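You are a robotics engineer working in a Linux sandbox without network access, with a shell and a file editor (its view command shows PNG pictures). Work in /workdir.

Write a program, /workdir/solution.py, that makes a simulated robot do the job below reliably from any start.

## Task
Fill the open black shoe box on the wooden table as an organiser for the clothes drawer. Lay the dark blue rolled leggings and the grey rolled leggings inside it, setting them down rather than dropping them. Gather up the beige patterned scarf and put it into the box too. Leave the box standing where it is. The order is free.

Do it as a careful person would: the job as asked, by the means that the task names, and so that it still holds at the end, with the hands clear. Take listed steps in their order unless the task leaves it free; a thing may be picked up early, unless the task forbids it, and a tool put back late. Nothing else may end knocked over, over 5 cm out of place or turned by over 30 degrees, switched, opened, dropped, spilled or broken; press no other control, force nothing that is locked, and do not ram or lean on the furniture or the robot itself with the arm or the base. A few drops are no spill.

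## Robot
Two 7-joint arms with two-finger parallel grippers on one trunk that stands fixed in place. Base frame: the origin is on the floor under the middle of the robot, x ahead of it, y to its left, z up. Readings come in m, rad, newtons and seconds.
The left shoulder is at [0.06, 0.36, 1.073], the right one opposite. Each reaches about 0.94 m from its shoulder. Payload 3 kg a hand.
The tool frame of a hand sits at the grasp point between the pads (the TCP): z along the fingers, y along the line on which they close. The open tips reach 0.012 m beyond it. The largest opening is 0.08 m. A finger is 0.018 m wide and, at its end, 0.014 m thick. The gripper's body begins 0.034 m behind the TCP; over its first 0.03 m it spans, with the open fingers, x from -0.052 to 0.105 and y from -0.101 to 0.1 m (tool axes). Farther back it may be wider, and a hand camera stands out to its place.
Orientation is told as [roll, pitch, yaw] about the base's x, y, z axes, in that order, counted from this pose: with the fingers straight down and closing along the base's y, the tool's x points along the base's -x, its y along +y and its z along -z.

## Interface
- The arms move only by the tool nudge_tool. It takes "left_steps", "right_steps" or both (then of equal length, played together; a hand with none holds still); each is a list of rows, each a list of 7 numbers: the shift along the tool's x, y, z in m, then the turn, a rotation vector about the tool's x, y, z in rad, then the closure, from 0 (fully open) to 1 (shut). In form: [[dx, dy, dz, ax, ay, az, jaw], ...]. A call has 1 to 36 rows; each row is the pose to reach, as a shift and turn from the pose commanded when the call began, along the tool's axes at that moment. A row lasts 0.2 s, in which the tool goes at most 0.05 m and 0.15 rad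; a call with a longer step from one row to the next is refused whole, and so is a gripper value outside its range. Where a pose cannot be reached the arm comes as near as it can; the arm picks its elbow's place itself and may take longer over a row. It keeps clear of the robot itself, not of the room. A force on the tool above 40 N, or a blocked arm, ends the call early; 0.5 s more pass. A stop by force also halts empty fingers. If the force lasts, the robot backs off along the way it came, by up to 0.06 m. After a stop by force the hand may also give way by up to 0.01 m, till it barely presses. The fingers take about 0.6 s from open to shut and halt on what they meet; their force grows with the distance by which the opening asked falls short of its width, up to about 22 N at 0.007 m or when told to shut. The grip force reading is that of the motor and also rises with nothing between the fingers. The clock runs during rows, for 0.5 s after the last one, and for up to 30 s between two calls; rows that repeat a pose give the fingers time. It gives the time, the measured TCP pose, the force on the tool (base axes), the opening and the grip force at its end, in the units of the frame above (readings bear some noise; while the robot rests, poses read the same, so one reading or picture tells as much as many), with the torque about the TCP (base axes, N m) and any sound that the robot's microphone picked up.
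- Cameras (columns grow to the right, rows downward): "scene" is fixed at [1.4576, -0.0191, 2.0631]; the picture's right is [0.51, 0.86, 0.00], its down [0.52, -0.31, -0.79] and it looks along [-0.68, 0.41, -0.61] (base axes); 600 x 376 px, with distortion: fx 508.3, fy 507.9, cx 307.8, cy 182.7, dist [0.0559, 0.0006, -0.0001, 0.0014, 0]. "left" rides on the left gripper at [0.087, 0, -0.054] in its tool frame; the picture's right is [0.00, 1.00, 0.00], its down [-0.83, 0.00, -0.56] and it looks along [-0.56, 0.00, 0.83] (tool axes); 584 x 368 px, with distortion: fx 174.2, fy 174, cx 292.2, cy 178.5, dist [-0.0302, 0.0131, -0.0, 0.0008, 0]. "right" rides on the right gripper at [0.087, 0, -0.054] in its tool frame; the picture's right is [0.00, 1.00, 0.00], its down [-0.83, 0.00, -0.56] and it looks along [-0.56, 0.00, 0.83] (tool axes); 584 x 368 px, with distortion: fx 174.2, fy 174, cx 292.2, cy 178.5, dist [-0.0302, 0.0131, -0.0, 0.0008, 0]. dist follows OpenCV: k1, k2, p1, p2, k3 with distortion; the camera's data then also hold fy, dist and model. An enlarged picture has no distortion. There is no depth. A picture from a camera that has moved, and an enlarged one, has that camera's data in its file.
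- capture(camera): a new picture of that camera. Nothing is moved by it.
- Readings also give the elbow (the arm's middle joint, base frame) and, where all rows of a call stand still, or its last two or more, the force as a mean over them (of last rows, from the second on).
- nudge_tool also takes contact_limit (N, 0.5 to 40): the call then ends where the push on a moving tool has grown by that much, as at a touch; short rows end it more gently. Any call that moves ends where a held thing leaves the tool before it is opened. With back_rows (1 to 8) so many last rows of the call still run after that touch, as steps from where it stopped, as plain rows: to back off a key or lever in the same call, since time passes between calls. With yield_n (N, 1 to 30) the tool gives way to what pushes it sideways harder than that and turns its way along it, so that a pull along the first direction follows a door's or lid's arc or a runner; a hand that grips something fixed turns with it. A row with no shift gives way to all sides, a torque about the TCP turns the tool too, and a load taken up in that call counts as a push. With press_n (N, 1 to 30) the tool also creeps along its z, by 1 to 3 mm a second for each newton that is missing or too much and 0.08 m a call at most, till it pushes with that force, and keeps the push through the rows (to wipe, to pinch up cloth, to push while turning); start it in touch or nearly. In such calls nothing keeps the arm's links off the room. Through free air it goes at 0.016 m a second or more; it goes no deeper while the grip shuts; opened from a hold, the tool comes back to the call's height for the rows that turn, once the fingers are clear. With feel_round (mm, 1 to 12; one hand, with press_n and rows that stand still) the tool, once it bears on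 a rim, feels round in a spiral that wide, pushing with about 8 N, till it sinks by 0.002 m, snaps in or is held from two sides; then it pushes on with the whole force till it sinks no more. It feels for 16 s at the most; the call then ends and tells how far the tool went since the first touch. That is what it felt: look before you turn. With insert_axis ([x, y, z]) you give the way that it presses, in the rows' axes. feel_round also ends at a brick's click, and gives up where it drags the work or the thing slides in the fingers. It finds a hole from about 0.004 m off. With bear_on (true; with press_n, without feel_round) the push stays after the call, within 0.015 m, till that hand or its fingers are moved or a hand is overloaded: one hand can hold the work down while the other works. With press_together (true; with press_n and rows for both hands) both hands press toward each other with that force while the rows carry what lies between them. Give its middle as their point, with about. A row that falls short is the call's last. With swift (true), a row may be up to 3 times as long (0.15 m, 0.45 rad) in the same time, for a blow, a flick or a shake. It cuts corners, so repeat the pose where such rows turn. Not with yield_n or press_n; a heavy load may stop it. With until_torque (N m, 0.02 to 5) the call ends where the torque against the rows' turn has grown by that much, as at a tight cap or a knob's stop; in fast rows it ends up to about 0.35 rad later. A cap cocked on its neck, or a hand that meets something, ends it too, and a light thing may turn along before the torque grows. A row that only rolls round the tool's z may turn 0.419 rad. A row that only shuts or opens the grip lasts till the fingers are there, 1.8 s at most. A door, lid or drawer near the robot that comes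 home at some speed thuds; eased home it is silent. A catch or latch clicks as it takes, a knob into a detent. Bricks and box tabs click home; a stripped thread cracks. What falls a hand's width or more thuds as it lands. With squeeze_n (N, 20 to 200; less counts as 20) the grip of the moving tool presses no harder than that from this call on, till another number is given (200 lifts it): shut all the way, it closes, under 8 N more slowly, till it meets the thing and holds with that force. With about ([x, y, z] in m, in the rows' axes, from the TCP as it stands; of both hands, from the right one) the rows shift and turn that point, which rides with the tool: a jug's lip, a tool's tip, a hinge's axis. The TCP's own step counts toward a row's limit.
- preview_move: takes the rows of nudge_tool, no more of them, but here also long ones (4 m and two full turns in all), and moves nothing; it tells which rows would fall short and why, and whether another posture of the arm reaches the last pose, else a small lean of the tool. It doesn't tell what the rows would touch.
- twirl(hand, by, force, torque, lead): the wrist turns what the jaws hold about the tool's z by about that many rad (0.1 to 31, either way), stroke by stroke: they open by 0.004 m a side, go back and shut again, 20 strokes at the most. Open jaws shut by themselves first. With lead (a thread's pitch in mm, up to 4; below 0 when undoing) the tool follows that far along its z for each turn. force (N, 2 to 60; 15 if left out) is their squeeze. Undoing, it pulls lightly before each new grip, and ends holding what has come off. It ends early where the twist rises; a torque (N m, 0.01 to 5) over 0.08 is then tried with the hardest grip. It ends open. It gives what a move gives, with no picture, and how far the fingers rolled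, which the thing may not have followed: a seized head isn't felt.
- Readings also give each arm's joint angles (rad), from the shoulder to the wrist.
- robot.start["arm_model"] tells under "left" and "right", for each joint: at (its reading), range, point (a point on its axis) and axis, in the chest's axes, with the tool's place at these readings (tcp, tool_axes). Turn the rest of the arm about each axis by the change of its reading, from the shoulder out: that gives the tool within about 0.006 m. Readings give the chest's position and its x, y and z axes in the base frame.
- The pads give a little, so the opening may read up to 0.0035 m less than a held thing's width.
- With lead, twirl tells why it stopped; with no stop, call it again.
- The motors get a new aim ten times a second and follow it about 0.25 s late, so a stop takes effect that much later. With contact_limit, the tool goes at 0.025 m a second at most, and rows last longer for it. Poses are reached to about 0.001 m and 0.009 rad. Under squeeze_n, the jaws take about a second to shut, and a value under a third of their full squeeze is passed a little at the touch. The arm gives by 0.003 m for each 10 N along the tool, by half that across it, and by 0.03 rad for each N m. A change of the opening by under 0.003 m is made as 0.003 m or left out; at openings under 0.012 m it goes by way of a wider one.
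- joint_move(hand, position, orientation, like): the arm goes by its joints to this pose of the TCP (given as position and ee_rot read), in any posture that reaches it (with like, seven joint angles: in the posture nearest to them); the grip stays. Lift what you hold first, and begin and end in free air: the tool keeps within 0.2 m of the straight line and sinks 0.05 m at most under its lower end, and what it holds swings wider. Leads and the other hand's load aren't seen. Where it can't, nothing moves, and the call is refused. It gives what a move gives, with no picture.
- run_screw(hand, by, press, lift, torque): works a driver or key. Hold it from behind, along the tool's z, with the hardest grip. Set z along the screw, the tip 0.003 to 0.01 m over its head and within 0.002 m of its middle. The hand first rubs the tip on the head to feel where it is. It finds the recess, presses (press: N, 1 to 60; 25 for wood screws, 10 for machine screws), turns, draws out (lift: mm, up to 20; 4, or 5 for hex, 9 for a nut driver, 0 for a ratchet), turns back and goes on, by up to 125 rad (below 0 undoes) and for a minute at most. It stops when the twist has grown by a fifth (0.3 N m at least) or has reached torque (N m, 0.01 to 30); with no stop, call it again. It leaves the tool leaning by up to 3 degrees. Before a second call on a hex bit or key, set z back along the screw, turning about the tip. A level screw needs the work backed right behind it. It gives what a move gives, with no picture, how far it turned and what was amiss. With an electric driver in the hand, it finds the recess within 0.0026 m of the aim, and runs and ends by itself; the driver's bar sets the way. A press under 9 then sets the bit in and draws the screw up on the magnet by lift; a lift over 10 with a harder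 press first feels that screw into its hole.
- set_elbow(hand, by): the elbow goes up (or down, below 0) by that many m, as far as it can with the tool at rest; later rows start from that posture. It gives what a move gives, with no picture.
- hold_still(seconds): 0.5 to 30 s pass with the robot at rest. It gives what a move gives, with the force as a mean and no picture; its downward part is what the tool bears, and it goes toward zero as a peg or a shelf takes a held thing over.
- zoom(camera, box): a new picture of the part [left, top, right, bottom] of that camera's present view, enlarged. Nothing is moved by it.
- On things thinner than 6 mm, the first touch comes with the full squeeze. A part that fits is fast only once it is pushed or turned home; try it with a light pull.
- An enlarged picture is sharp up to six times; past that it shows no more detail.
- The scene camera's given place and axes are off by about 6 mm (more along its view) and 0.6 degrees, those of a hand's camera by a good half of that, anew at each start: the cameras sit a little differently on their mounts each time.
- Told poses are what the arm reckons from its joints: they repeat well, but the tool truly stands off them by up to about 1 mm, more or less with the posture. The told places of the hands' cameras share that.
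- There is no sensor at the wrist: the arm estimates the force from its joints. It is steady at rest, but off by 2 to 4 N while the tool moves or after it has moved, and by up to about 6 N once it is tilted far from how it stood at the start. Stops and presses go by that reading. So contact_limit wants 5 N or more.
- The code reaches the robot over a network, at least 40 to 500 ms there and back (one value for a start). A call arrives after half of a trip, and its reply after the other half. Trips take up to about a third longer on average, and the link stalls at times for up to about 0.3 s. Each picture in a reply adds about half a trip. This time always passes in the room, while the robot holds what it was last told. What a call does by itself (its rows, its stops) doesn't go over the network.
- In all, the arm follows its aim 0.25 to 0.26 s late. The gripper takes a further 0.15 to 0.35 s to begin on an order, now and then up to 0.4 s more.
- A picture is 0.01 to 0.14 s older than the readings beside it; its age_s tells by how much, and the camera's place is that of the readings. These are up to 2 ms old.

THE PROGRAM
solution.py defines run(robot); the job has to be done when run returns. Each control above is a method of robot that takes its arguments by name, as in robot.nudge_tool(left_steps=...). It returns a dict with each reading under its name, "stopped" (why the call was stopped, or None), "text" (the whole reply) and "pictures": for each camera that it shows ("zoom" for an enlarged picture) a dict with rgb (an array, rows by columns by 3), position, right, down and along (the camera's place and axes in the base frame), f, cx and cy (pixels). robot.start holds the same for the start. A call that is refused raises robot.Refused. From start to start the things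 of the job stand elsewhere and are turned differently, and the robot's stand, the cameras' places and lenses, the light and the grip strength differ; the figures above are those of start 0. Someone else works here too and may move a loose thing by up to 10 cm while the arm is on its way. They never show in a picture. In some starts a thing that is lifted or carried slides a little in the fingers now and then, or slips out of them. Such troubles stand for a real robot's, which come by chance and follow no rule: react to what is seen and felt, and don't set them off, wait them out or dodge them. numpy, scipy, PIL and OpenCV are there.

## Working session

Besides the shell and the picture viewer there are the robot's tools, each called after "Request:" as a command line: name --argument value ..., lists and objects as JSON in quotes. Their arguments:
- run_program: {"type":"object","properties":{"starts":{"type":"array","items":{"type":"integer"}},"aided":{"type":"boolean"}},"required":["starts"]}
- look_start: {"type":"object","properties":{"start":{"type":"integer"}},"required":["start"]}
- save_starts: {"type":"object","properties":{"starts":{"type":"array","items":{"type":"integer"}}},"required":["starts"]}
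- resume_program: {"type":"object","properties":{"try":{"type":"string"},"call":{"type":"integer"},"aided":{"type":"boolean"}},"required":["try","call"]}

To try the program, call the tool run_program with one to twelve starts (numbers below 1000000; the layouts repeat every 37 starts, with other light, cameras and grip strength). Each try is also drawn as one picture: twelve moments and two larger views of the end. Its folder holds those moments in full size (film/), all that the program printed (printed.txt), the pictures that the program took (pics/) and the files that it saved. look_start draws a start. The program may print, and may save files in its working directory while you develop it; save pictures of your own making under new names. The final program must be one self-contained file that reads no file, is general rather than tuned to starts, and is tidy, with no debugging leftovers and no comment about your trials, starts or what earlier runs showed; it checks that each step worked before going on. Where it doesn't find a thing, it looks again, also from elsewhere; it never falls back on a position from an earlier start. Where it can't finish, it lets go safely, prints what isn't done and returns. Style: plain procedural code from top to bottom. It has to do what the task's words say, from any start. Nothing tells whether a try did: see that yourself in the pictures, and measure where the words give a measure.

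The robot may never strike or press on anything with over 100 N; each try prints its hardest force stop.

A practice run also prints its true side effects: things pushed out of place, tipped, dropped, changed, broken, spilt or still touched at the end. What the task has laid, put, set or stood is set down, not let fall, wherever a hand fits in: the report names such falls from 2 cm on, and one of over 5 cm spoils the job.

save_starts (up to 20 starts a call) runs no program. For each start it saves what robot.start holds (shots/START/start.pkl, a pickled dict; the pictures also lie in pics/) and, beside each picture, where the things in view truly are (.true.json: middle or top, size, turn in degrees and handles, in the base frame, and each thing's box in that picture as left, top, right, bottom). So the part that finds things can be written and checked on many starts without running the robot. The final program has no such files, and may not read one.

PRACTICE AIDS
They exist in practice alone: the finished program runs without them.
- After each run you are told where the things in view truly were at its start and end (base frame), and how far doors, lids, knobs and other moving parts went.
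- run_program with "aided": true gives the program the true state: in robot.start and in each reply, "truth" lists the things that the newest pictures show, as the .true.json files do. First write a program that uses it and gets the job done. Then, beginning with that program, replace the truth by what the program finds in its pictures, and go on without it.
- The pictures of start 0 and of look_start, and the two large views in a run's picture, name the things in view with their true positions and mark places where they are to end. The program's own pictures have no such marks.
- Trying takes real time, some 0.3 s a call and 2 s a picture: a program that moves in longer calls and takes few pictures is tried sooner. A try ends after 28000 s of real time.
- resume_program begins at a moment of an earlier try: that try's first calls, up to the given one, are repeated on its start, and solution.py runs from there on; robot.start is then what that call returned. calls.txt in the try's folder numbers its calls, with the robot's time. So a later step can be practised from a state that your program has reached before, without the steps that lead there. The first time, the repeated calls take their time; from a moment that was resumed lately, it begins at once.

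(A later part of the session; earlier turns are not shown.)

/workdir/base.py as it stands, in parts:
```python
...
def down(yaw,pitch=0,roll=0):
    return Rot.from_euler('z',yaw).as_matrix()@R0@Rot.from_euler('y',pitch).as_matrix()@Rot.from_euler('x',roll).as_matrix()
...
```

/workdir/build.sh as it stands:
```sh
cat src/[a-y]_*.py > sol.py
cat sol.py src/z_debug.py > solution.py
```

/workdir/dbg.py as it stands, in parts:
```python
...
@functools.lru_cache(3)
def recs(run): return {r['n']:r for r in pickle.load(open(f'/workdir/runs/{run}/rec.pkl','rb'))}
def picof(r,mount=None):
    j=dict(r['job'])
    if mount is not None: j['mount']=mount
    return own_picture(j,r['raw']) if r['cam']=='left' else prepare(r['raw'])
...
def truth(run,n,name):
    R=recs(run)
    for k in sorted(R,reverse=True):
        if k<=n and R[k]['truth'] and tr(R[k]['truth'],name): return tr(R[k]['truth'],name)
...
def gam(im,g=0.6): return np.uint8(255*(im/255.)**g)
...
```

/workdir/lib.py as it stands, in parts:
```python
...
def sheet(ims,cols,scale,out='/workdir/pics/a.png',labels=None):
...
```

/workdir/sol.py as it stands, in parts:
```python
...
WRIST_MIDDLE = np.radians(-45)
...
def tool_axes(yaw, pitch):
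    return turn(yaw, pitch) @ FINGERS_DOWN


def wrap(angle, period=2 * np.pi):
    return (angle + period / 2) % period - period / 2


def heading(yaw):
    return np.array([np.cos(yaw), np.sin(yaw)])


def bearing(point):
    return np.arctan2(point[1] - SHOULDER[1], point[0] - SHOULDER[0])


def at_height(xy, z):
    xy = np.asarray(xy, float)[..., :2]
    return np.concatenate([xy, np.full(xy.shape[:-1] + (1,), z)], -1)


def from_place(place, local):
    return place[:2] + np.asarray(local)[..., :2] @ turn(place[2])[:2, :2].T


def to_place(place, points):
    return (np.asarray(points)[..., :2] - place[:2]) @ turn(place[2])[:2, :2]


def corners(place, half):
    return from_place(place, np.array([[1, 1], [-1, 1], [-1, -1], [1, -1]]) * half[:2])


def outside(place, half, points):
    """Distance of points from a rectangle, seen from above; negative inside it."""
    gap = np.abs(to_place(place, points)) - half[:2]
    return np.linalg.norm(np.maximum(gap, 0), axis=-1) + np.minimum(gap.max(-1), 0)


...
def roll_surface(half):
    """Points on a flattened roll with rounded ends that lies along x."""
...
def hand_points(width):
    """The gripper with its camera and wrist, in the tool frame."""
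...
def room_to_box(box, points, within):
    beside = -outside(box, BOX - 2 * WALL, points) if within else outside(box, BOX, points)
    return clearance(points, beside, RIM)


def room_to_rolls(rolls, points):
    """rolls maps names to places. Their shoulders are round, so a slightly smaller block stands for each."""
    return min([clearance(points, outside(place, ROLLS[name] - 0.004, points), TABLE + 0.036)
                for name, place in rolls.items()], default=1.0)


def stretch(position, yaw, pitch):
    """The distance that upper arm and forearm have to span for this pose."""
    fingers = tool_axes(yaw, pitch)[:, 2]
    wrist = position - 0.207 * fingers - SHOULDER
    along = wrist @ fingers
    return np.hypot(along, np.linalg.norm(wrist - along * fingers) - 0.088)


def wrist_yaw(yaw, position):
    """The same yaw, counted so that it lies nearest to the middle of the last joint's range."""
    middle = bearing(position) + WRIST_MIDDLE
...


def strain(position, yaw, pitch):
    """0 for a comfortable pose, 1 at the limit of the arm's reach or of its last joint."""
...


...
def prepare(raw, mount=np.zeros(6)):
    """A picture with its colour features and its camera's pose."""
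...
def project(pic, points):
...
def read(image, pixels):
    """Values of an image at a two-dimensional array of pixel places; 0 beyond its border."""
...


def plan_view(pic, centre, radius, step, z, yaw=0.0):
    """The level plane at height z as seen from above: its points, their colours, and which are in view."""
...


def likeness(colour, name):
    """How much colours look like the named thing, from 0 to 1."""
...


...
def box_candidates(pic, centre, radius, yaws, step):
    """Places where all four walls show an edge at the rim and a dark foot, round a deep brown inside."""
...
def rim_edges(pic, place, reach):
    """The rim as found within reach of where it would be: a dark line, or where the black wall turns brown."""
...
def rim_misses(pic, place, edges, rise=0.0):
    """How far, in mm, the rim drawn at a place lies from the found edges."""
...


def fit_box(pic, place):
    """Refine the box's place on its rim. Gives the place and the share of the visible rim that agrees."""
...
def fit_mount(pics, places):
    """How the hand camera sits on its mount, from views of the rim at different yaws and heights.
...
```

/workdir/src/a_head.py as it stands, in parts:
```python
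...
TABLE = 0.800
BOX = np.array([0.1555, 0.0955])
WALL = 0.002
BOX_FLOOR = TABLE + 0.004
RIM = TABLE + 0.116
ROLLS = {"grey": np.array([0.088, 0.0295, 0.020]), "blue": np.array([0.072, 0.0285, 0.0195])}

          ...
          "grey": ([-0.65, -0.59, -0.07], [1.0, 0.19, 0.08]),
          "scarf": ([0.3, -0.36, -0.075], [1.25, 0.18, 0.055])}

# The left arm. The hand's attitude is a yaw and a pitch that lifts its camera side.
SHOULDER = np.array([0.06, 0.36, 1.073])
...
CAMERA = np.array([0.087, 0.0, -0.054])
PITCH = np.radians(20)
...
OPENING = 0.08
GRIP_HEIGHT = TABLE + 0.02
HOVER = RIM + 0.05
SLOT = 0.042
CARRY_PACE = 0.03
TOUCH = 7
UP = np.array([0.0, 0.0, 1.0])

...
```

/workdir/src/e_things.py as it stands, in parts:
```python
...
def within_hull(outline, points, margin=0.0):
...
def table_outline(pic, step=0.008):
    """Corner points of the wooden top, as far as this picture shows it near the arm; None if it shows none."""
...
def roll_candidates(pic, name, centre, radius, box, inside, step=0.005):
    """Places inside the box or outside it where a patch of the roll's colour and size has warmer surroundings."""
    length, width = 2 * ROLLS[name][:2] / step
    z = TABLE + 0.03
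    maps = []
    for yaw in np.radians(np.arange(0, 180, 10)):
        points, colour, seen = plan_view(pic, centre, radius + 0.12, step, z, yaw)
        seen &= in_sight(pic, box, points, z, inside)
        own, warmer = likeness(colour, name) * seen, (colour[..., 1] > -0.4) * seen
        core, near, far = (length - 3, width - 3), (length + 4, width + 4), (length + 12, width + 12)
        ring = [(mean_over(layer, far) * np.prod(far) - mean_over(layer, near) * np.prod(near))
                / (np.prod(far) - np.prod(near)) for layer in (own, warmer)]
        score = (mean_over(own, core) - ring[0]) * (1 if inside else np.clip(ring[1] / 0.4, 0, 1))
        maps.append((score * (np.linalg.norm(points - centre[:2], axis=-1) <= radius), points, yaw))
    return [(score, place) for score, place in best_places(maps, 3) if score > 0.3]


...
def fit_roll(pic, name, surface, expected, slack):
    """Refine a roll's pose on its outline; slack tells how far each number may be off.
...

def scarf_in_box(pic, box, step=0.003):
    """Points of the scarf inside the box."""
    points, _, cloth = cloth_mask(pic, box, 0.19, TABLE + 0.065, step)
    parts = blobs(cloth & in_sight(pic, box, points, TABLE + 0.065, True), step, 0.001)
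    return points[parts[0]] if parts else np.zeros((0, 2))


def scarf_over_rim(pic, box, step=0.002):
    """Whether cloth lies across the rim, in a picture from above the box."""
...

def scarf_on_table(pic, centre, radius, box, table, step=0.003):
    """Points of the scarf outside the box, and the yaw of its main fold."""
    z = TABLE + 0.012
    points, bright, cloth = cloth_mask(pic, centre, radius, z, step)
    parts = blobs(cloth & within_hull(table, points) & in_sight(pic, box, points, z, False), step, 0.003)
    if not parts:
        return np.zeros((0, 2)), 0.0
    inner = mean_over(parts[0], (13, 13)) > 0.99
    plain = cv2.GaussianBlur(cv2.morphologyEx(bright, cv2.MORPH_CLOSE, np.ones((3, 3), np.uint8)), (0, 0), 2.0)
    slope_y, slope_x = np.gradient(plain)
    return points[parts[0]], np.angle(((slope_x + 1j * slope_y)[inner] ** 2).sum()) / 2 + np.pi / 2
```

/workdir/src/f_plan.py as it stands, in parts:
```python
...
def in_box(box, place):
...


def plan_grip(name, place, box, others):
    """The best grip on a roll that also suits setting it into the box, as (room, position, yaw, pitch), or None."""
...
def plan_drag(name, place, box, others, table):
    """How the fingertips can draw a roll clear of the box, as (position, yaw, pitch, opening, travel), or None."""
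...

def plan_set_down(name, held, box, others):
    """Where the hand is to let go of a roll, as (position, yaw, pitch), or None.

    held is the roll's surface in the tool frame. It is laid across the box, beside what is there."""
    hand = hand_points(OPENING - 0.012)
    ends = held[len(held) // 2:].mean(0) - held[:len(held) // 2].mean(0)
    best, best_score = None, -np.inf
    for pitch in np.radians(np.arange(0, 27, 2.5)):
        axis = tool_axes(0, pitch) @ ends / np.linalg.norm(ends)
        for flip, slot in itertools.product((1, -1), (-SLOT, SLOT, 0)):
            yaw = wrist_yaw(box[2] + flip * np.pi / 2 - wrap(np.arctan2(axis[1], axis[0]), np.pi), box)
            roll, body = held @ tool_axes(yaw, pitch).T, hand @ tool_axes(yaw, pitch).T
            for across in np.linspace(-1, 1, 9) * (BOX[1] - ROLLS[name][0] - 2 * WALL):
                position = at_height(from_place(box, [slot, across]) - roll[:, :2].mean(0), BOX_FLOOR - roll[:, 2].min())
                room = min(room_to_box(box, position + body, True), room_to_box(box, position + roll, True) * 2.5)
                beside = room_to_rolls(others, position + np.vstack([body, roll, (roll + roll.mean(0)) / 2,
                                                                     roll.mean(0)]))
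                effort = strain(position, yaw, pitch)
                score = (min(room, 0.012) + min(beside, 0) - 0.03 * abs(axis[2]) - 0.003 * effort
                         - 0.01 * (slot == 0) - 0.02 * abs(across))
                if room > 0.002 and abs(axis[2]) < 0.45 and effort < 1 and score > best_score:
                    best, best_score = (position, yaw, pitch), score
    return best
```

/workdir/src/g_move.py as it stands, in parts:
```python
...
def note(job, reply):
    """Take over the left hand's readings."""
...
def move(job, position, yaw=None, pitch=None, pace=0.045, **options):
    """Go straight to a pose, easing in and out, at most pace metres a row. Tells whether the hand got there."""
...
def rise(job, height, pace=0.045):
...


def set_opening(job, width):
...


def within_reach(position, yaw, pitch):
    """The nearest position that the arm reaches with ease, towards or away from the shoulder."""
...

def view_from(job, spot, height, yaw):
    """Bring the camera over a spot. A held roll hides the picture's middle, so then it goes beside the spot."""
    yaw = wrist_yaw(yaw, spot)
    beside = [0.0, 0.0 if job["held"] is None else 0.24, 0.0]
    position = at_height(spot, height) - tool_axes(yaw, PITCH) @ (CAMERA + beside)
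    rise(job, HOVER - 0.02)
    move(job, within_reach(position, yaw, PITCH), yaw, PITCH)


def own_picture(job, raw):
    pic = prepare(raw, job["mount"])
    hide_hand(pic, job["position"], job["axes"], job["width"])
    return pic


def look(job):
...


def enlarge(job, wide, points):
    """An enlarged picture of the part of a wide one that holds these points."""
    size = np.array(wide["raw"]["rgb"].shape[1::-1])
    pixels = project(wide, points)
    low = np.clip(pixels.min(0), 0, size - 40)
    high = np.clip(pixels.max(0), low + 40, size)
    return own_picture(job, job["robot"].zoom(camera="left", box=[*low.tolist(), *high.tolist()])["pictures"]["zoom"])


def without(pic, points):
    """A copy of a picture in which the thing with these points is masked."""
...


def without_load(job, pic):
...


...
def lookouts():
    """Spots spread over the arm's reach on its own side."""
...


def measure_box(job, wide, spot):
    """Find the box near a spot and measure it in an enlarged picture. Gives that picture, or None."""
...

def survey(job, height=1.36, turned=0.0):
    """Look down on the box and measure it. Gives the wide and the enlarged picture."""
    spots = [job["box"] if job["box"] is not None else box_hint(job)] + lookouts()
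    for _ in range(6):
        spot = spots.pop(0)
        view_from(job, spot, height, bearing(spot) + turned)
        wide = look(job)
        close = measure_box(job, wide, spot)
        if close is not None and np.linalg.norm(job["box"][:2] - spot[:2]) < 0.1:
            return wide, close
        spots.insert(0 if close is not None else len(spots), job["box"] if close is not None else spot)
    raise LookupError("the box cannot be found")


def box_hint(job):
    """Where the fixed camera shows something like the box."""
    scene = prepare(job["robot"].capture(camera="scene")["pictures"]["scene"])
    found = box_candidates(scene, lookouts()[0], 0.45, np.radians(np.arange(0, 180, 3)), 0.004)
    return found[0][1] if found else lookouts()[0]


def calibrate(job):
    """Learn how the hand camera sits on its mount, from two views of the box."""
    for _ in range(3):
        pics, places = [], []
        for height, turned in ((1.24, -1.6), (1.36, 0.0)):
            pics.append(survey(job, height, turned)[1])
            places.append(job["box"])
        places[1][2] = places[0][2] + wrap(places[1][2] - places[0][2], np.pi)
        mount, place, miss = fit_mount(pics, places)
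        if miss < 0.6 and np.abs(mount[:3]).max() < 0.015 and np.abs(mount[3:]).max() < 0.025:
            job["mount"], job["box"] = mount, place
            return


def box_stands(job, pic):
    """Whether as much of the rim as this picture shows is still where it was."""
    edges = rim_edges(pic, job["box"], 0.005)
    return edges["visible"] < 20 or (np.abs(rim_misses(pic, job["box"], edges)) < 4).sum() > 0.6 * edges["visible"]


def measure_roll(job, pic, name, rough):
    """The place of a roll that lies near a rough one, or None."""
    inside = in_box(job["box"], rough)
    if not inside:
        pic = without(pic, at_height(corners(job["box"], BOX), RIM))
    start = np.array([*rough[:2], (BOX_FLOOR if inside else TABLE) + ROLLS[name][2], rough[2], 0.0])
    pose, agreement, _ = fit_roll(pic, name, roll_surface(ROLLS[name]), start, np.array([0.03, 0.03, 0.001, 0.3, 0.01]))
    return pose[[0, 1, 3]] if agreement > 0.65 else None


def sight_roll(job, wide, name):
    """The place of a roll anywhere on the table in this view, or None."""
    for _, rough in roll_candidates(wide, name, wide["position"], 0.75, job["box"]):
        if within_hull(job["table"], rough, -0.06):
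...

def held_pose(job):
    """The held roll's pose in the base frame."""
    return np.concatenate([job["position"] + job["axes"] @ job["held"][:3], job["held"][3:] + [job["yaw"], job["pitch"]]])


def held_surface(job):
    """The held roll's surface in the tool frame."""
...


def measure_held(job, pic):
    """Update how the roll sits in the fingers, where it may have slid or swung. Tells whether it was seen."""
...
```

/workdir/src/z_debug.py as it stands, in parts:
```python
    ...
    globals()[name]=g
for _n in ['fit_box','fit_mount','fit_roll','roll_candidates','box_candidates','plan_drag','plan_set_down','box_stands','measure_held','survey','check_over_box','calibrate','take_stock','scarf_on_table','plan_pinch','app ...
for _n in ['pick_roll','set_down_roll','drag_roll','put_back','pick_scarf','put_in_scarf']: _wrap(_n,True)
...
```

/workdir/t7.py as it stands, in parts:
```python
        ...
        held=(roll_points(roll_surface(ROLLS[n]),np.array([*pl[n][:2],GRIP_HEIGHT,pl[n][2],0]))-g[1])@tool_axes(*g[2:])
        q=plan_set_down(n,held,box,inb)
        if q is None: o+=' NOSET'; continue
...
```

```bash
cd /workdir; python - <<'E'
import re
def sub(f,a,b):
    s=open(f).read(); assert s.count(a)==1,(f,a,s.count(a)); open(f,'w').write(s.replace(a,b))
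sub('src/a_head.py','''          "scarf": ([0.3, -0.36, -0.075], [1.25, 0.18, 0.055])}
''','''          "scarf": ([0.3, -0.36, -0.075], [1.25, 0.18, 0.055])}
BOX_SHADE = np.float32([-0.4, 0.06, 0.0])
''')
sub('src/e_things.py','''        own, warmer = likeness(colour, name) * seen, (colour[..., 1] > -0.4) * seen''',
'''        own, warmer = likeness(colour - inside * BOX_SHADE, name) * seen, (colour[..., 1] > -0.4) * seen''')
s=open('src/f_plan.py').read()
i=s.index('def plan_set_down')
s=s[:i]+'''def plan_set_down(name, held, box, others, position_now, yaw_now):
    """Where the hand is to let go of a roll, as (position, yaw, pitch), or None.

    held is the roll's surface in the tool frame. It is laid across the box, beside what is there."""
    hand = hand_points(OPENING - 0.012)
    ends = held[len(held) // 2:].mean(0) - held[:len(held) // 2].mean(0)
    best, best_score = None, -np.inf
    for pitch, flip, slot in itertools.product(np.radians(np.arange(0, 27, 2.5)), (1, -1), (-SLOT, SLOT, 0)):
        axis = tool_axes(0, pitch) @ ends / np.linalg.norm(ends)
        yaw = wrist_yaw(box[2] + flip * np.pi / 2 - wrap(np.arctan2(axis[1], axis[0]), np.pi), box)
        roll, body = held @ tool_axes(yaw, pitch).T, hand @ tool_axes(yaw, pitch).T
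        detour = 0.025 * abs(to_place(box, position_now)[0] - slot) + 0.0007 * abs(yaw - yaw_now)
        for across in np.linspace(-1, 1, 9) * (BOX[1] - ROLLS[name][0] - 2 * WALL):
            position = at_height(from_place(box, [slot, across]), BOX_FLOOR + ROLLS[name][2]) - roll.mean(0)
            room = min(room_to_box(box, position + body, True), room_to_box(box, position + roll, True) * 2.5)
            beside = room_to_rolls(others, position + np.vstack([body, roll, (roll + roll.mean(0)) / 2, roll.mean(0)]))
            effort = strain(position, yaw, pitch)
            score = (min(room, 0.012) + min(beside, 0) - 0.03 * abs(axis[2]) - 0.003 * effort
                     - 0.01 * (slot == 0) - 0.02 * abs(across) - detour)
            if room > 0.002 and abs(axis[2]) < 0.45 and effort < 1 and score > best_score:
                best, best_score = (position, yaw, pitch), score
    return best


def plan_pinch(cloth, fold, box, yaw_now):
    """A pose for pinching the scarf near its middle and across its fold, as (position, yaw, pitch), or None.

    cloth holds points of the scarf, on the table or in the box."""
    hand, middle = hand_points(OPENING), cloth.mean(0)
    cells, counts = np.unique(np.round((cloth - middle) / 0.02), axis=0, return_counts=True)
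    spots = middle + 0.02 * cells[counts > 0.7 * counts.max()]
    best, best_cost = None, np.inf
    for spot, skew, pitch in itertools.product(sorted(spots, key=lambda spot: np.linalg.norm(spot - middle)),
                                               np.radians(np.arange(-180, 180, 15)), np.radians([0, 15])):
        inside = in_box(box, spot)
        position, yaw = at_height(spot, TABLE + (0.058 if inside else 0.012)), wrist_yaw(fold + skew, spot)
        cost = 25 * np.linalg.norm(spot - middle) + abs(wrap(skew, np.pi)) + pitch + 0.01 * abs(yaw - yaw_now)
        if cost < best_cost:
            effort = strain(position, yaw, pitch)
            room = room_to_box(box, position + hand @ tool_axes(yaw, pitch).T, inside)
            if cost + 0.3 * effort < best_cost and effort < 1 and room > 0.008:
                best, best_cost = (position, yaw, pitch), cost + 0.3 * effort
    return best
'''
open('src/f_plan.py','w').write(s)

s=open('src/g_move.py').read()
a=s.index('def view_from'); b=s.index('def own_picture')
s=s[:a]+s[b:]
a=s.index('def enlarge')
s=s[:a]+'''def look_from(job, spot, height, yaw):
    """Bring the camera as nearly over a spot as the arm can, and take a picture."""
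    yaw = wrist_yaw(yaw, spot)
    rise(job, HOVER - 0.02)
    move(job, within_reach(at_height(spot, height) - tool_axes(yaw, PITCH) @ CAMERA, yaw, PITCH), yaw, PITCH)
    return look(job)


def easy_turn(spot):
    """The hand's yaw, counted from a spot's bearing, with which the camera gets right over that spot."""
    return 0.0 if np.linalg.norm(spot[:2] - SHOULDER[:2]) < 0.56 else -np.pi


'''+s[a:]
a=s.index('def survey'); b=s.index('def held_pose')
s=s[:a]+'''def box_hint(job):
    """Where the fixed camera shows something like the box."""
    scene = prepare(job["robot"].capture(camera="scene")["pictures"]["scene"])
    found = box_candidates(scene, lookouts()[0], 0.45, np.radians(np.arange(0, 180, 3)), 0.004)
    return found[0][1] if found else lookouts()[0]


def survey(job, height=1.33, turned=0.0):
    """Look down on the box and measure it. Gives the wide and the enlarged picture."""
    spots = [job["box"] if job["box"] is not None else box_hint(job)] + lookouts()
    for _ in range(6):
        spot = spots.pop(0)
        wide = look_from(job, spot, height, bearing(spot) + easy_turn(spot) + turned * (1 if easy_turn(spot) else -1))
        close = measure_box(job, wide, spot)
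        if close is None:
            spots.append(spot)
        elif np.linalg.norm(job["box"][:2] - spot[:2]) > 0.1:
            spots.insert(0, job["box"])
        else:
            return wide, close
    raise LookupError("the box cannot be found")


def calibrate(job):
    """Learn how the hand camera sits on its mount, from three views of the box."""
    for _ in range(3):
        pics, places = [], []
        for height, turned in ((1.28, np.pi), (1.18, np.pi / 2), (1.33, 0.0)):
            pics.append(survey(job, height, turned)[1])
            places.append(job["box"])
        mount, place, miss = fit_mount(pics, places)
        if miss < 0.7 and np.abs(mount[:3]).max() < 0.015 and np.abs(mount[3:]).max() < 0.025:
            job["mount"], job["box"] = mount, place
            return


def box_stands(job, pic):
    """Whether as much of the rim as this picture shows is still where it was."""
    edges = rim_edges(pic, job["box"], 0.008)
    return edges["visible"] < 20 or (np.abs(rim_misses(pic, job["box"], edges)) < 7).sum() > 0.5 * edges["visible"]


def measure_roll(job, pic, name, rough):
    """The place of a roll that lies near a rough one, or None."""
    inside = in_box(job["box"], rough)
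    if not inside:
        pic = without(pic, at_height(corners(job["box"], BOX), RIM))
    start = np.array([*rough[:2], (BOX_FLOOR if inside else TABLE) + ROLLS[name][2], rough[2], 0.0])
    slack = np.array([0.03, 0.03, 0.001, 0.3, 0.01])
    pose, agreement, _ = fit_roll(pic, name, roll_surface(ROLLS[name]), start, slack)
    return pose[[0, 1, 3]] if agreement > 0.65 else None


def sight_roll(job, wide, name):
    """The place of a roll in the box or anywhere on the table in this view, or None."""
    found = (roll_candidates(wide, name, job["box"], 0.16, job["box"], True)[:1]
             + roll_candidates(wide, name, wide["position"], 0.75, job["box"], False))
    for score, rough in sorted(found, key=lambda each: -each[0]):
        if within_hull(job["table"], rough, -0.06):
            close = enlarge(job, wide, at_height(corners(rough, ROLLS[name] + 0.045), GRIP_HEIGHT))
            place = measure_roll(job, close, name, rough)
            if place is not None or (score > 0.55 and in_box(job["box"], rough)):
                return rough if place is None else place
    return None


def learn_table(job, wide):
    known = [part for part in (job["table"], table_outline(wide), corners(job["box"], BOX / 2)) if part is not None]
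    job["table"] = cv2.convexHull(np.float32(np.vstack(known)))[:, 0]


def take_stock(job):
    """Look where the box and the rolls are now, from elsewhere too if a roll does not show."""
    wide, _ = survey(job)
    before, job["rolls"] = job["rolls"], {}
    spots = lookouts()
    while True:
        learn_table(job, wide)
        for name in ROLLS:
            place = job["rolls"][name] if name in job["rolls"] else sight_roll(job, wide, name)
            if place is not None:
                job["rolls"][name] = place
            elif name in before:
                spots.insert(0, before.pop(name))
        if len(job["rolls"]) == len(ROLLS) or not spots:
            return
        spot = spots.pop(0)
        wide = look_from(job, spot, 1.25, bearing(spot) - np.pi / 2)


'''+s[b:]
open('src/g_move.py','w').write(s)
E
cat > src/h_rolls.py <<'E'


# ---------------------------------------------------------------- the rolls

def other_rolls(job, name):
    return {other: place for other, place in job["rolls"].items() if other != name}


def grip_on(job, name):
    return plan_grip(name, job["rolls"][name], job["box"], other_rolls(job, name))


def approach_roll(job, name):
    """Hover over a roll till a new picture confirms its place and the box's. Tells whether one did."""
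    for _ in range(4):
        place, grip = job["rolls"][name], grip_on(job, name)
        if grip is None:
            yaw = min(place[2], place[2] + np.pi, key=lambda each: strain(at_height(place, 1.0), each, PITCH))
            pic = look_from(job, place, 1.08, yaw)
        elif rise(job, HOVER - 0.02) and move(job, at_height(grip[1], HOVER), *grip[2:]):
            pic = look(job)
        else:
            return False
        roughs = roll_candidates(pic, name, place, 0.16, job["box"], in_box(job["box"], place))[:1] + [(0, place)]
        found = [each for each in (measure_roll(job, pic, name, rough) for _, rough in roughs) if each is not None]
        if not found or not box_stands(job, pic):
            return False
        job["rolls"][name] = found[0]
        if np.linalg.norm(found[0][:2] - place[:2]) < 0.012 and abs(wrap(found[0][2] - place[2], np.pi)) < 0.15:
            return True
    return False


def lower_hand(job, position, yaw, pitch):
    """Line the empty hand up over a pose and go down to it, gently from the rim's height on, till it touches."""
    if move(job, at_height(position, HOVER), yaw, pitch) and move(job, at_height(position, RIM + 0.02), yaw, pitch):
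        move(job, position, yaw, pitch, contact_limit=TOUCH)


def drag_roll(job, name):
    """Draw a roll away from the box with the fingertips, so that the hand fits round it."""
    plan = plan_drag(name, job["rolls"][name], job["box"], other_rolls(job, name), job["table"])
    if plan is None:
        return False
    position, yaw, pitch, width, travel = plan
    way = at_height(-heading(yaw), 0)
    set_opening(job, width)
    lower_hand(job, position, yaw, pitch)
    if job["position"][2] < TABLE + 0.056:
        move(job, job["position"] + travel * way, yaw, pitch, contact_limit=15)
        move(job, job["position"] - 0.006 * way + 0.01 * UP, yaw, pitch)
        job["rolls"][name] = job["rolls"][name] + (travel - 0.008) * way
    rise(job, HOVER)
    set_opening(job, OPENING)
    return True


def holds_roll(job):
    return job["held"] is not None and job["width"] > 0.03


def let_go(job, width=OPENING):
    """Open the fingers and draw them straight up; the next move opens them fully."""
    job["held"] = job["load"] = None
    set_opening(job, width)
    rise(job, HOVER)
    job["jaw"] = 0.0


def pick_roll(job, name):
    """Take a roll from where it lies. Tells whether it is in the hand, lifted above the rim."""
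    for _ in range(4):
        if not approach_roll(job, name):
            return False
        place, grip = job["rolls"][name], grip_on(job, name)
        if grip is not None or in_box(job["box"], place) or not drag_roll(job, name):
            break
    if grip is None:
        return False
    _, position, yaw, pitch = grip
    lower_hand(job, position, yaw, pitch)
    if job["position"][2] < position[2] + 0.008:
        set_opening(job, 0.0)
        job["load"], job["origin"] = name, (position, yaw, pitch)
        job["held"] = np.array([*((at_height(place, position[2]) - position) @ job["axes"]), 0.0, -pitch])
        if holds_roll(job) and measure_held(job, look(job)) and plan_place(job) is not None:
            rise(job, HOVER, CARRY_PACE)
            if holds_roll(job):
                return True
    let_go(job)
    return False


def plan_place(job):
    inside = {name: place for name, place in other_rolls(job, job["load"]).items() if in_box(job["box"], place)}
    return plan_set_down(job["load"], held_surface(job), job["box"], inside, job["position"], job["yaw"])


def held_points(job):
    return job["position"] + held_surface(job) @ job["axes"].T


def clear_of_rim(job):
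    """The height of the hand at which both it and the held roll pass over the rim."""
    return max(RIM + 0.04, RIM + 0.022 + job["position"][2] - held_points(job)[:, 2].min())


def put_back(job):
    """Set what the hand holds down where it was taken."""
    position, yaw, pitch = job["origin"]
    rise(job, RIM + 0.1 if job["held"] is not None else SCARF_CARRY, CARRY_PACE)
    move(job, at_height(position, job["position"][2]), yaw, pitch, CARRY_PACE)
    for force in (TOUCH, PRESS):
        if job["position"][2] > position[2] + 0.01:
            move(job, position, yaw, pitch, contact_limit=force)
    let_go(job)


def check_over_box(job):
    """Measure the held roll and the rim below it, from higher up if need be. Tells whether both were seen."""
    before = job["box"]
    for attempt in range(3):
        if attempt:
            rise(job, job["position"][2] + 0.08, CARRY_PACE)
        pic = look(job)
        if not (holds_roll(job) and measure_held(job, pic)):
            continue
        place, agreement = fit_box(without_load(job, pic), before)
        if agreement > 0.7:
            job["box"] = place
        elif not attempt or measure_box(job, pic, before) is None:
            continue
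        job["box"][2] = before[2] + wrap(job["box"][2] - before[2], np.pi)
        for name, roll in other_rolls(job, job["load"]).items():
            if in_box(before, roll):
                job["rolls"][name] = np.append(from_place(job["box"], to_place(before, roll)),
                                               roll[2] + job["box"][2] - before[2])
        return True
    return False


def roll_rests(job):
    """Whether the held roll touches the box's floor or the other roll."""
    points = held_points(job)
    middle = points.mean(0)
    body = np.vstack([points, (points + middle) / 2, middle - 0.02 * UP])
    return points[:, 2].min() < BOX_FLOOR + 0.012 or room_to_rolls(other_rolls(job, job["load"]), body) < 0.01


def lower_roll(job, position, yaw, pitch):
    """Lower the held roll till it touches; if it came down on one end, press on till it lies level."""
    for force in (TOUCH, PRESS):
        move(job, position - 0.008 * UP, yaw, pitch, contact_limit=force)
        if not holds_roll(job):
            return False
        measure_held(job, look(job))
        if not roll_rests(job):
            return False
        if abs(held_pose(job)[4]) < 0.12:
            break
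    return True


def set_down_roll(job):
    """Carry the held roll over the box and lower it till it rests there. Tells whether it was laid down."""
    checked = False
    for _ in range(8):
        plan = plan_place(job) if holds_roll(job) else None
        if plan is None:
            break
        position, yaw, pitch = plan
        checked &= np.linalg.norm(position[:2] - job["position"][:2]) < 0.015 and abs(yaw - job["yaw"]) < 0.1
        height = clear_of_rim(job) + 0.09 * abs(pitch - job["pitch"])
        rise(job, height - 0.006, CARRY_PACE)
        if not move(job, at_height(position, height), yaw, pitch, CARRY_PACE):
            checked = False
        elif not checked:
            checked = check_over_box(job)
            if not checked:
                break
        elif lower_roll(job, position, yaw, pitch):
            job["rolls"][job["load"]] = held_pose(job)[[0, 1, 3]]
            let_go(job, OPENING - 0.012)
            return True
        else:
            checked = False
    if holds_roll(job):
        put_back(job)
    else:
        let_go(job)
    return False


def lay_rolls(job):
    """Lay both rolls into the box, one that can be gripped at once first; one that fell in is laid anew."""
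    laid, tries = set(), dict.fromkeys(ROLLS, 0)
    while True:
        take_stock(job)
        inside = {name for name, place in job["rolls"].items() if in_box(job["box"], place)}
        job["done"] = inside & laid
        to_do = [name for name in job["rolls"] if tries[name] < 6 and name not in job["done"]
                 and (name not in inside or grip_on(job, name) is not None)]
        if not to_do:
            return
        name = min(to_do, key=lambda each: (tries[each] // 2, each not in inside, grip_on(job, each) is None))
        tries[name] += 1
        laid.discard(name)
        if pick_roll(job, name) and set_down_roll(job):
            laid.add(name)
E
cat > src/i_scarf.py <<'E'


# ---------------------------------------------------------------- the scarf

def sight_scarf(job, pic):
    """Points of the scarf that this picture shows, in the box and on the table, and the yaw of its main fold."""
    on_table, fold = scarf_on_table(pic, pic["position"], 0.7, job["box"], job["table"])
    return np.vstack([on_table, scarf_in_box(pic, job["box"])]), fold


def pick_scarf(job, cloth, fold):
    """Pinch the scarf near its middle and lift it. Tells whether it hangs from the hand."""
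    for _ in range(4):
        plan = plan_pinch(cloth, fold, job["box"], job["yaw"])
        if plan is None:
            return False
        rise(job, HOVER - 0.02)
        move(job, within_reach(at_height(plan[0], 1.05), plan[1], PITCH), plan[1], PITCH)
        pic, before = look(job), cloth.mean(0)
        cloth, fold_now = sight_scarf(job, pic)
        if not len(cloth) or not box_stands(job, pic):
            return False
        if np.linalg.norm(cloth.mean(0) - before) < 0.025:
            break
        fold = fold_now
    job["origin"] = plan_pinch(cloth, fold, job["box"], job["yaw"])
    if job["origin"] is None:
        return False
    lower_hand(job, *job["origin"])
    if job["position"][2] < job["origin"][0][2] + 0.03:
        set_opening(job, 0.0)
        job["load"] = "scarf"
        if holds_scarf(job):
            move(job, within_reach(at_height(job["position"], SCARF_CARRY), job["yaw"], job["pitch"]), pace=CARRY_PACE)
            if holds_scarf(job):
                return True
    let_go(job)
    return False


def holds_scarf(job):
    return 0.001 < job["width"] < 0.035


def put_in_scarf(job):
    """Lower the hanging scarf into the box, its wide side along the box, and let go of it low down."""
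    box = job["box"]
    above = at_height(box, SCARF_CARRY)
    yaw = min((wrist_yaw(box[2] + flip, box) for flip in (0, np.pi)),
              key=lambda each: strain(above, each, 0) + 0.05 * abs(each - job["yaw"]))
    for position, options in ((within_reach(above, yaw, 0.0), {"pace": CARRY_PACE}),
                              (at_height(box, HOVER), {"pace": 0.02}),
                              (at_height(box, RIM - 0.028), {"contact_limit": TOUCH})):
        for _ in range(2):
            if not holds_scarf(job) or move(job, position, yaw, 0.0, **options) or "contact_limit" in options:
                break
    let_go(job)


def stow_scarf(job):
    """Gather the scarf into the box, till a picture from above shows it there with nothing over the rim."""
    for tries_left in range(6, -1, -1):
        wide, close = survey(job)
        if len(scarf_in_box(close, job["box"])) > 0.012 / CLOTH_STEP ** 2 and not scarf_over_rim(close, job["box"]):
            job["done"].add("scarf")
            return
        cloth, fold = sight_scarf(job, wide)
        for spot in lookouts()[::-1]:
            if len(cloth) < 0.008 / CLOTH_STEP ** 2:
                wide = look_from(job, spot, 1.25, bearing(spot) - np.pi / 2)
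                learn_table(job, wide)
                cloth, fold = sight_scarf(job, wide)
        if tries_left and len(cloth) and pick_scarf(job, cloth, fold):
            put_in_scarf(job)


# ---------------------------------------------------------------- the job

def run(robot):
    job = {"robot": robot, "jaw": 0.0, "mount": np.zeros(6), "box": None, "table": None,
           "rolls": {}, "load": None, "held": None, "done": set(),
           "yaw": wrist_yaw(robot.start["left_ee_rot"][2], robot.start["left_position"])}
    note(job, robot.start)
    for step in (calibrate, lay_rolls, stow_scarf):
        try:
            step(job)
        except (LookupError, robot.Refused) as trouble:
            print("Stopped:", trouble)
            if job["load"] is not None:
                put_back(job)
            rise(job, HOVER)
    for key, thing in (("blue", "dark blue leggings"), ("grey", "grey leggings"), ("scarf", "scarf")):
        if key not in job["done"]:
            print(f"Not done: the {thing} could not be laid into the box.")
E
python - <<'E'
def sub(f,a,b):
    s=open(f).read(); assert s.count(a)>=1,(f,a,s.count(a)); open(f,'w').write(s.replace(a,b))
import os; os.chdir('/workdir')
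sub('src/a_head.py','TOUCH = 7\n','SCARF_CARRY = 1.17\nTOUCH, PRESS = 7, 14\n')
sub('src/a_head.py','ROLLS = {','CLOTH_STEP = 0.003\nROLLS = {')
sub('src/e_things.py','box, step=0.003)','box, step=CLOTH_STEP)')
sub('src/e_things.py','table, step=0.003)','table, step=CLOTH_STEP)')
sub('src/z_debug.py',"'scarf_on_table','plan_pinch','approach_roll']","'sight_scarf','scarf_in_box','scarf_over_rim','plan_pinch','approach_roll','lower_roll']")
E
sh build.sh; cat > t15.py <<'E'
from dbg import *
import time
for run in [f.split('/')[-2] for f in sorted(glob.glob('runs/006_*/rec.pkl'))]:
    R=recs(run); seen=0
    for n,r in R.items():
        j=r['job']
        if r['cam']=='left' and j.get('held') is None and j.get('load') is None and j['position'][2]>1.0 and j['box'] is not None and j['table'] is not None:
            pic=picof(r); sc=truth(run,n,'scarf'); ins=in_box(j['box'],np.array(sc['centre']))
            if r['kind']=='zoom' and np.linalg.norm(project(pic,at_height(j['box'],RIM))-[292,186])<60 and r['raw']['f']<900:
                print(run[9:],n,'zoom',ins,round(len(scarf_in_box(pic,j['box']))*9e-6,4),scarf_over_rim(pic,j['box']))
            if r['kind']=='capture' and not ins and (seen<1 or np.linalg.norm(j['position'][:2]-sc['centre'][:2])<0.05):
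                seen+=1; t0=time.time(); c,f=sight_scarf(j,pic); t1=time.time(); p=plan_pinch(c,f,j['box'],0) if len(c) else None
                print(run[9:],n,'wide',round(len(c)*9e-6,3),np.round((c.mean(0)-sc['centre'][:2])*1000),round(np.degrees(wrap(f,np.pi))),p and (np.round((p[0][:2]-c.mean(0))*1000),round(np.degrees(wrap(p[1]-f,np.pi))),p[2]),'%.1f %.1f'%(t1-t0,time.time()-t1))
E
python t15.py | awk '!/zoom False 0.0 False/'; sed -i 's/q=plan_set_down(n,held,box,inb)/q=plan_set_down(n,held,box,inb,g[1],g[2])/' t7.py; python t7.py
```

```text
1 31 wide 0.062 [4. 2.] -52 (array([0., 0.]), 0, np.float64(0.0)) 0.1 0.2
1 82 wide 0.059 [1. 4.] -53 (array([0., 0.]), 0, np.float64(0.0)) 0.1 0.2
1 94 zoom True 0.0174 False
1 95 zoom True 0.0172 False
12 29 wide 0.061 [6. 2.] -55 (array([0., 0.]), 0, np.float64(0.0)) 0.1 0.2
12 54 wide 0.061 [3. 4.] -54 (array([0., 0.]), 0, np.float64(0.0)) 0.1 0.2
12 66 zoom True 0.0192 False
16 33 wide 0.06 [1. 2.] -53 (array([0., 0.]), 0, np.float64(0.0)) 0.1 0.2
16 58 wide 0.058 [3. 6.] -53 (array([0., 0.]), 0, np.float64(0.0)) 0.1 0.2
16 70 zoom True 0.0198 False
19 25 wide 0.062 [3. 4.] -53 (array([0., 0.]), 0, np.float64(0.0)) 0.1 0.2
2 21 wide 0.062 [2. 6.] -52 (array([0., 0.]), 0, np.float64(0.0)) 0.1 0.2
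2 78 wide 0.061 [2. 6.] -50 (array([0., 0.]), 0, np.float64(0.0)) 0.1 0.2
2 90 zoom True 0.0154 False
22 29 wide 0.062 [2. 5.] -51 (array([0., 0.]), 0, np.float64(0.0)) 0.1 0.2
22 75 wide 0.06 [2. 9.] -53 (array([0., 0.]), 0, np.float64(0.0)) 0.1 0.2
22 87 zoom True 0.0195 False
25 29 wide 0.06 [2. 2.] -52 (array([0., 0.]), 0, np.float64(0.0)) 0.1 0.2
25 84 wide 0.058 [2. 7.] -50 (array([0., 0.]), 0, np.float64(0.0)) 0.1 0.2
25 96 zoom True 0.0139 False
4 30 wide 0.061 [2. 2.] -54 (array([0., 0.]), 0, np.float64(0.0)) 0.1 0.2
4 55 wide 0.059 [1. 7.] -55 (array([0., 0.]), 0, np.float64(0.0)) 0.1 0.2
4 67 zoom True 0.0115 False
7 35 wide 0.06 [4. 4.] -53 (array([0., 0.]), 0, np.float64(0.0)) 0.1 0.2
7 49 wide 0.061 [4. 4.] -53 (array([0., 0.]), 0, np.float64(0.0)) 0.1 0.2
7 93 wide 0.061 [4. 4.] -53 (array([0., 0.]), 0, np.float64(0.0)) 0.1 0.2
7 101 wide 0.059 [4. 7.] -53 (array([0., 0.]), 0, np.float64(0.0)) 0.1 0.2
7 113 zoom True 0.0179 False
0: grey room 168 p20 s0 e0.1 -> [42. -0.] p20 r8 e0.0 0.1s | blue room 40 p20 s0 e0.8 -> [-42.   0.] p20 r8 e0.0 0.2s |
1: grey room 43 p20 s0 e0.0 -> [-42.  -0.] p20 r8 e0.0 0.1s | blue DRAG (array([0.   , 0.048]), 0, -15, 0.05, np.float64(0.048)) -> [42.  0.] p20 r8 e0.0 0.2s |
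2: grey room 87 p20 s0 e0.0 -> [-42.   0.] p20 r8 e0.0 0.1s | blue DRAG (array([ 0.   , -0.047]), 0, -15, 0.05, np.float64(0.048)) -> [42. -0.] p20 r9 e0.0 0.2s |
3: grey room 125 p20 s0 e0.0 -> [42. -0.] p20 r8 e0.0 0.1s | blue room 38 p20 s0 e0.0 -> [-42.  -0.] p20 r8 e0.7 0.2s |
4: grey room 94 p3 s0 e0.4 -> [42. -0.] p18 r8 e0.0 0.1s | blue room 59 p20 s0 e0.0 -> [-42.   0.] p20 r8 e0.5 0.2s |
5: grey room 113 p20 s0 e0.0 -> [42. -0.] p20 r8 e0.0 0.1s | blue room 53 p20 s0 e0.0 -> [-42.  -0.] p20 r8 e0.1 0.2s |
6: grey room 187 p20 s0 e0.4 -> [-42.  -0.] p20 r8 e0.0 0.1s | blue room 21 p20 s0 e0.0 -> [42.  0.] p20 r8 e0.8 0.2s |
7: grey room 185 p20 s0 e0.0 -> [42.  0.] p20 r8 e0.0 0.1s | blue DRAG (array([-0.   ,  0.047]), 0, -30, 0.05, np.float64(0.058)) -> [-42.  -0.] p20 r8 e0.0 0.2s |
8: grey room 57 p20 s0 e0.0 -> [42.  0.] p20 r8 e0.0 0.1s | blue room 76 p20 s0 e0.0 -> [-42.  -0.] p20 r8 e0.0 0.2s |
9: grey room 60 p20 s0 e0.0 -> [-42.  -0.] p20 r8 e0.0 0.1s | blue room 23 p20 s0 e0.0 -> [42.  0.] p20 r8 e0.0 0.2s |
10: grey room 160 p20 s0 e0.0 -> [42.  0.] p20 r8 e0.9 0.1s | blue room 68 p20 s0 e0.0 -> [-42.  -5.] p20 r8 e1.0 0.2s |
11: grey room 70 p15 s0 e0.0 -> [42. -0.] p18 r9 e0.0 0.1s | blue DRAG (array([ 0.   , -0.047]), 0, -15, 0.05, np.float64(0.048)) -> [-42.   0.] p20 r9 e0.0 0.2s |
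12: grey room 54 p3 s0 e0.6 -> [-42.  -0.] p18 r8 e0.0 0.1s | blue room 85 p20 s0 e0.0 -> [42.  0.] p20 r8 e0.0 0.2s |
13: grey room 164 p20 s0 e1.0 -> [42.  0.] p20 r8 e0.0 0.1s | blue room 18 p20 s0 e0.0 -> [-42.  -0.] p20 r8 e0.0 0.2s |
14: grey room 173 p15 s0 e0.6 -> [-42.  -0.] p18 r8 e0.0 0.1s | blue room 43 p3 s7 e0.5 -> [ 42. -15.] p5 r8 e0.0 0.2s |
15: grey room 82 p20 s0 e0.3 -> [-42.  -0.] p20 r8 e0.0 0.1s | blue room 18 p20 s0 e0.0 -> [42.  0.] p20 r8 e0.0 0.2s |
16: grey room 11 p3 s0 e0.3 -> [-42.  -0.] p18 r8 e0.0 0.1s | blue room 78 p20 s0 e0.0 -> [42.  0.] p20 r8 e0.0 0.2s |
17: grey room 91 p20 s0 e0.0 -> [42. -0.] p20 r9 e0.0 0.1s | blue room 18 p10 s7 e0.0 -> [-42. -10.] p10 r8 e0.1 0.2s |
18: grey room 87 p20 s0 e0.1 -> [-42.   0.] p20 r8 e0.0 0.1s | blue room 92 p20 s0 e0.0 -> [42. -0.] p20 r8 e0.0 0.2s |
19: grey room 84 p3 s0 e0.8 -> [-42.   0.] p18 r8 e0.5 0.1s | blue room 18 p20 s0 e0.0 -> [42. -0.] p20 r8 e0.3 0.2s |
20: grey room 50 p20 s0 e0.0 -> [42.  0.] p20 r8 e0.0 0.1s | blue room 68 p20 s0 e0.6 -> [-42.  -0.] p20 r8 e0.0 0.2s |
21: grey room 126 p20 s0 e0.0 -> [-42.   0.] p20 r8 e0.0 0.1s | blue room 37 p20 s0 e0.5 -> [42. -0.] p20 r8 e0.0 0.2s |
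22: grey room 211 p20 s0 e0.0 -> [42. -0.] p20 r8 e0.0 0.1s | blue DRAG (array([ 0.   , -0.047]), 0, -30, 0.05, np.float64(0.058)) -> [-42.  -0.] p20 r8 e0.0 0.2s |
23: grey room 134 p20 s0 e0.6 -> [-42.  -0.] p20 r8 e0.0 0.1s | blue room 6 p20 s0 e0.0 -> [42.  0.] p20 r8 e0.0 0.2s |
24: grey room 98 p20 s0 e0.0 -> [-42.   0.] p20 r8 e0.0 0.1s | blue room 63 p20 s0 e0.0 -> [42.  0.] p20 r8 e0.0 0.2s |
25: grey room 67 p20 s0 e0.0 -> [42.  0.] p20 r8 e0.0 0.1s | blue DRAG (array([ 0.   , -0.039]), 0, -30, 0.05, np.float64(0.078)) -> [-42.   0.] p20 r8 e0.0 0.3s |
26: grey room 51 p20 s0 e0.0 -> [42. -0.] p20 r8 e0.5 0.1s | blue room 19 p20 s15 e0.0 -> [-42.  10.] p20 r8 e0.3 0.2s |
27: grey room 292 p20 s0 e0.5 -> [42.  0.] p20 r8 e1.0 0.1s | blue room 76 p20 s0 e0.0 -> [-42.   5.] p20 r8 e0.6 0.2s |
28: grey room 135 p15 s0 e0.1 -> [42.  0.] p18 r8 e0.0 0.1s | blue DRAG (array([ 0.025, -0.04 ]), 0, -30, 0.0, np.float64(0.078)) -> [-42.  -0.] p20 r8 e0.1 0.2s |
29: grey room 219 p20 s0 e0.5 -> [42. -0.] p20 r8 e0.0 0.1s | blue room 20 p20 s0 e0.8 -> [-42.   0.] p20 r8 e0.0 0.2s |
30: grey room 46 p3 s0 e0.8 -> [-42.   0.] p18 r8 e0.1 0.1s | blue room 36 p20 s0 e0.2 -> [42.  0.] p20 r8 e0.0 0.2s |
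31: grey room 141 p15 s0 e0.0 -> [42. -0.] p18 r8 e0.3 0.1s | blue room 21 p20 s0 e0.0 -> [-42.   5.] p20 r8 e0.3 0.2s |
32: grey room 68 p20 s0 e0.0 -> [42.  0.] p20 r8 e0.0 0.1s | blue room 31 p20 s0 e0.0 -> [-42.  -0.] p20 r8 e0.0 0.2s |
33: grey room 151 p20 s0 e1.0 -> [-42.   0.] p20 r8 e0.0 0.1s | blue room 13 p20 s0 e0.5 -> [42. -0.] p20 r8 e0.0 0.2s |
34: grey room 100 p20 s0 e0.2 -> [-42.  -0.] p20 r8 e0.0 0.1s | blue room 37 p20 s0 e0.0 -> [42. -0.] p20 r8 e0.0 0.2s |
35: grey room 151 p3 s0 e0.4 -> [-42.  -0.] p18 r8 e0.2 0.1s | blue room 17 p20 s0 e0.0 -> [42.  0.] p20 r8 e0.1 0.2s |
36: grey room 41 p20 s0 e0.0 -> [42. -0.] p20 r8 e0.0 0.1s | blue room 42 p20 s0 e0.0 -> [-42.   0.] p20 r8 e0.0 0.2s |
```

```bash
cd /workdir; cat > t16.py <<'E'
from dbg import *
import re
o=[]
for f in glob.glob('runs/006_*/log.txt'):
    for l in open(f):
        m=re.search(r'\[(\S+), (\S+), (\S+)\] \[(\S+), (\S+), (\S+)\] w .* q7 (\S+)',l)
        if m:
            x,y,z,r,p,yaw,q=map(float,m.groups()); pos=np.array([x,y,z])
            tw=wrap(yaw-bearing(pos)-WRIST_MIDDLE)-0.9*p*np.sin(yaw-bearing(pos))
            o.append((tw,q+0.785,p,stretch(pos,yaw,p),z))
o=np.array(o)
for lo,hi in [(-3,-2.3),(-2.3,-1.8),(-1.8,-1),(-1,0),(0,1),(1,1.8),(1.8,3)]:
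    m=(o[:,0]>lo)&(o[:,0]<=hi)
    if m.any(): d=o[m,1]-o[m,0]; print(lo,hi,m.sum(),np.round([d.min(),d.mean(),d.max()],2),o[m,1].min(),o[m,1].max())
print(o[:,3].max())
ims=[]
for run,n in [('1',95),('12',66),('2',90),('25',96),('4',67),('7',113)]:
    r=recs('006_start'+run)[n]; pic=picof(r); box=r['job']['box']
    p,c,s=plan_view(pic,box,0.19,0.0015,0.865); im=gam(read(r['raw']['rgb'],project(pic,at_height(p,0.865)))).copy()
    ims.append(im.copy()); pts=scarf_in_box(pic,box)
    for q in np.round((pts-box[:2])/0.0015+127).astype(int): im[q[1],q[0]]=(0,255,0)
    ims.append(im)
    m=(outside(box,BOX*[0.5,0.5],p)<0); print(run,np.round(np.percentile(cv2.GaussianBlur(c,(0,0),2.4)[m],[5,25,50,75,95],axis=0).T,2).tolist())
sheet(ims,4,1.3)
E
python t16.py
```

```text
-3 -2.3 12 [0.09 0.27 0.35] -2.5309999999999997 -2.173
-2.3 -1.8 28 [-0.22  0.12  0.39] -2.163 -1.5149999999999997
-1.8 -1 45 [-0.28 -0.04  0.18] -1.8169999999999997 -1.032
-1 0 255 [-0.26  0.01  0.64] -1.032 -0.03199999999999992
0 1 518 [-0.38 -0.07  0.2 ] -0.31599999999999995 1.097
1 1.8 34 [-0.42 -0.16  0.2 ] 0.998 1.764
1.8 3 23 [-0.38 -0.14 -0.01] 1.424 1.867
0.7184853664617299
1 [[-1.27, -0.4, -0.19, 0.02, 0.27], [-0.36, -0.32, -0.3, -0.24, -0.04], [-0.08, -0.07, -0.07, -0.06, -0.03]]
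12 [[-1.61, -0.43, -0.14, 0.02, 0.24], [-0.37, -0.33, -0.31, -0.26, -0.19], [-0.08, -0.07, -0.07, -0.07, -0.06]]
2 [[-0.78, -0.33, -0.14, -0.0, 0.18], [-0.34, -0.31, -0.27, -0.2, -0.05], [-0.08, -0.07, -0.07, -0.06, -0.05]]
25 [[-2.47, -0.41, -0.16, 0.03, 0.28], [-0.58, -0.37, -0.31, -0.26, -0.06], [-0.13, -0.08, -0.07, -0.07, -0.04]]
4 [[-1.2, -0.74, -0.46, -0.23, 0.0], [-0.35, -0.29, -0.27, -0.21, -0.12], [-0.08, -0.07, -0.07, -0.06, -0.06]]
7 [[-2.3, -0.65, -0.31, -0.15, 0.04], [-0.44, -0.32, -0.29, -0.26, -0.16], [-0.1, -0.08, -0.08, -0.07, -0.06]]
```

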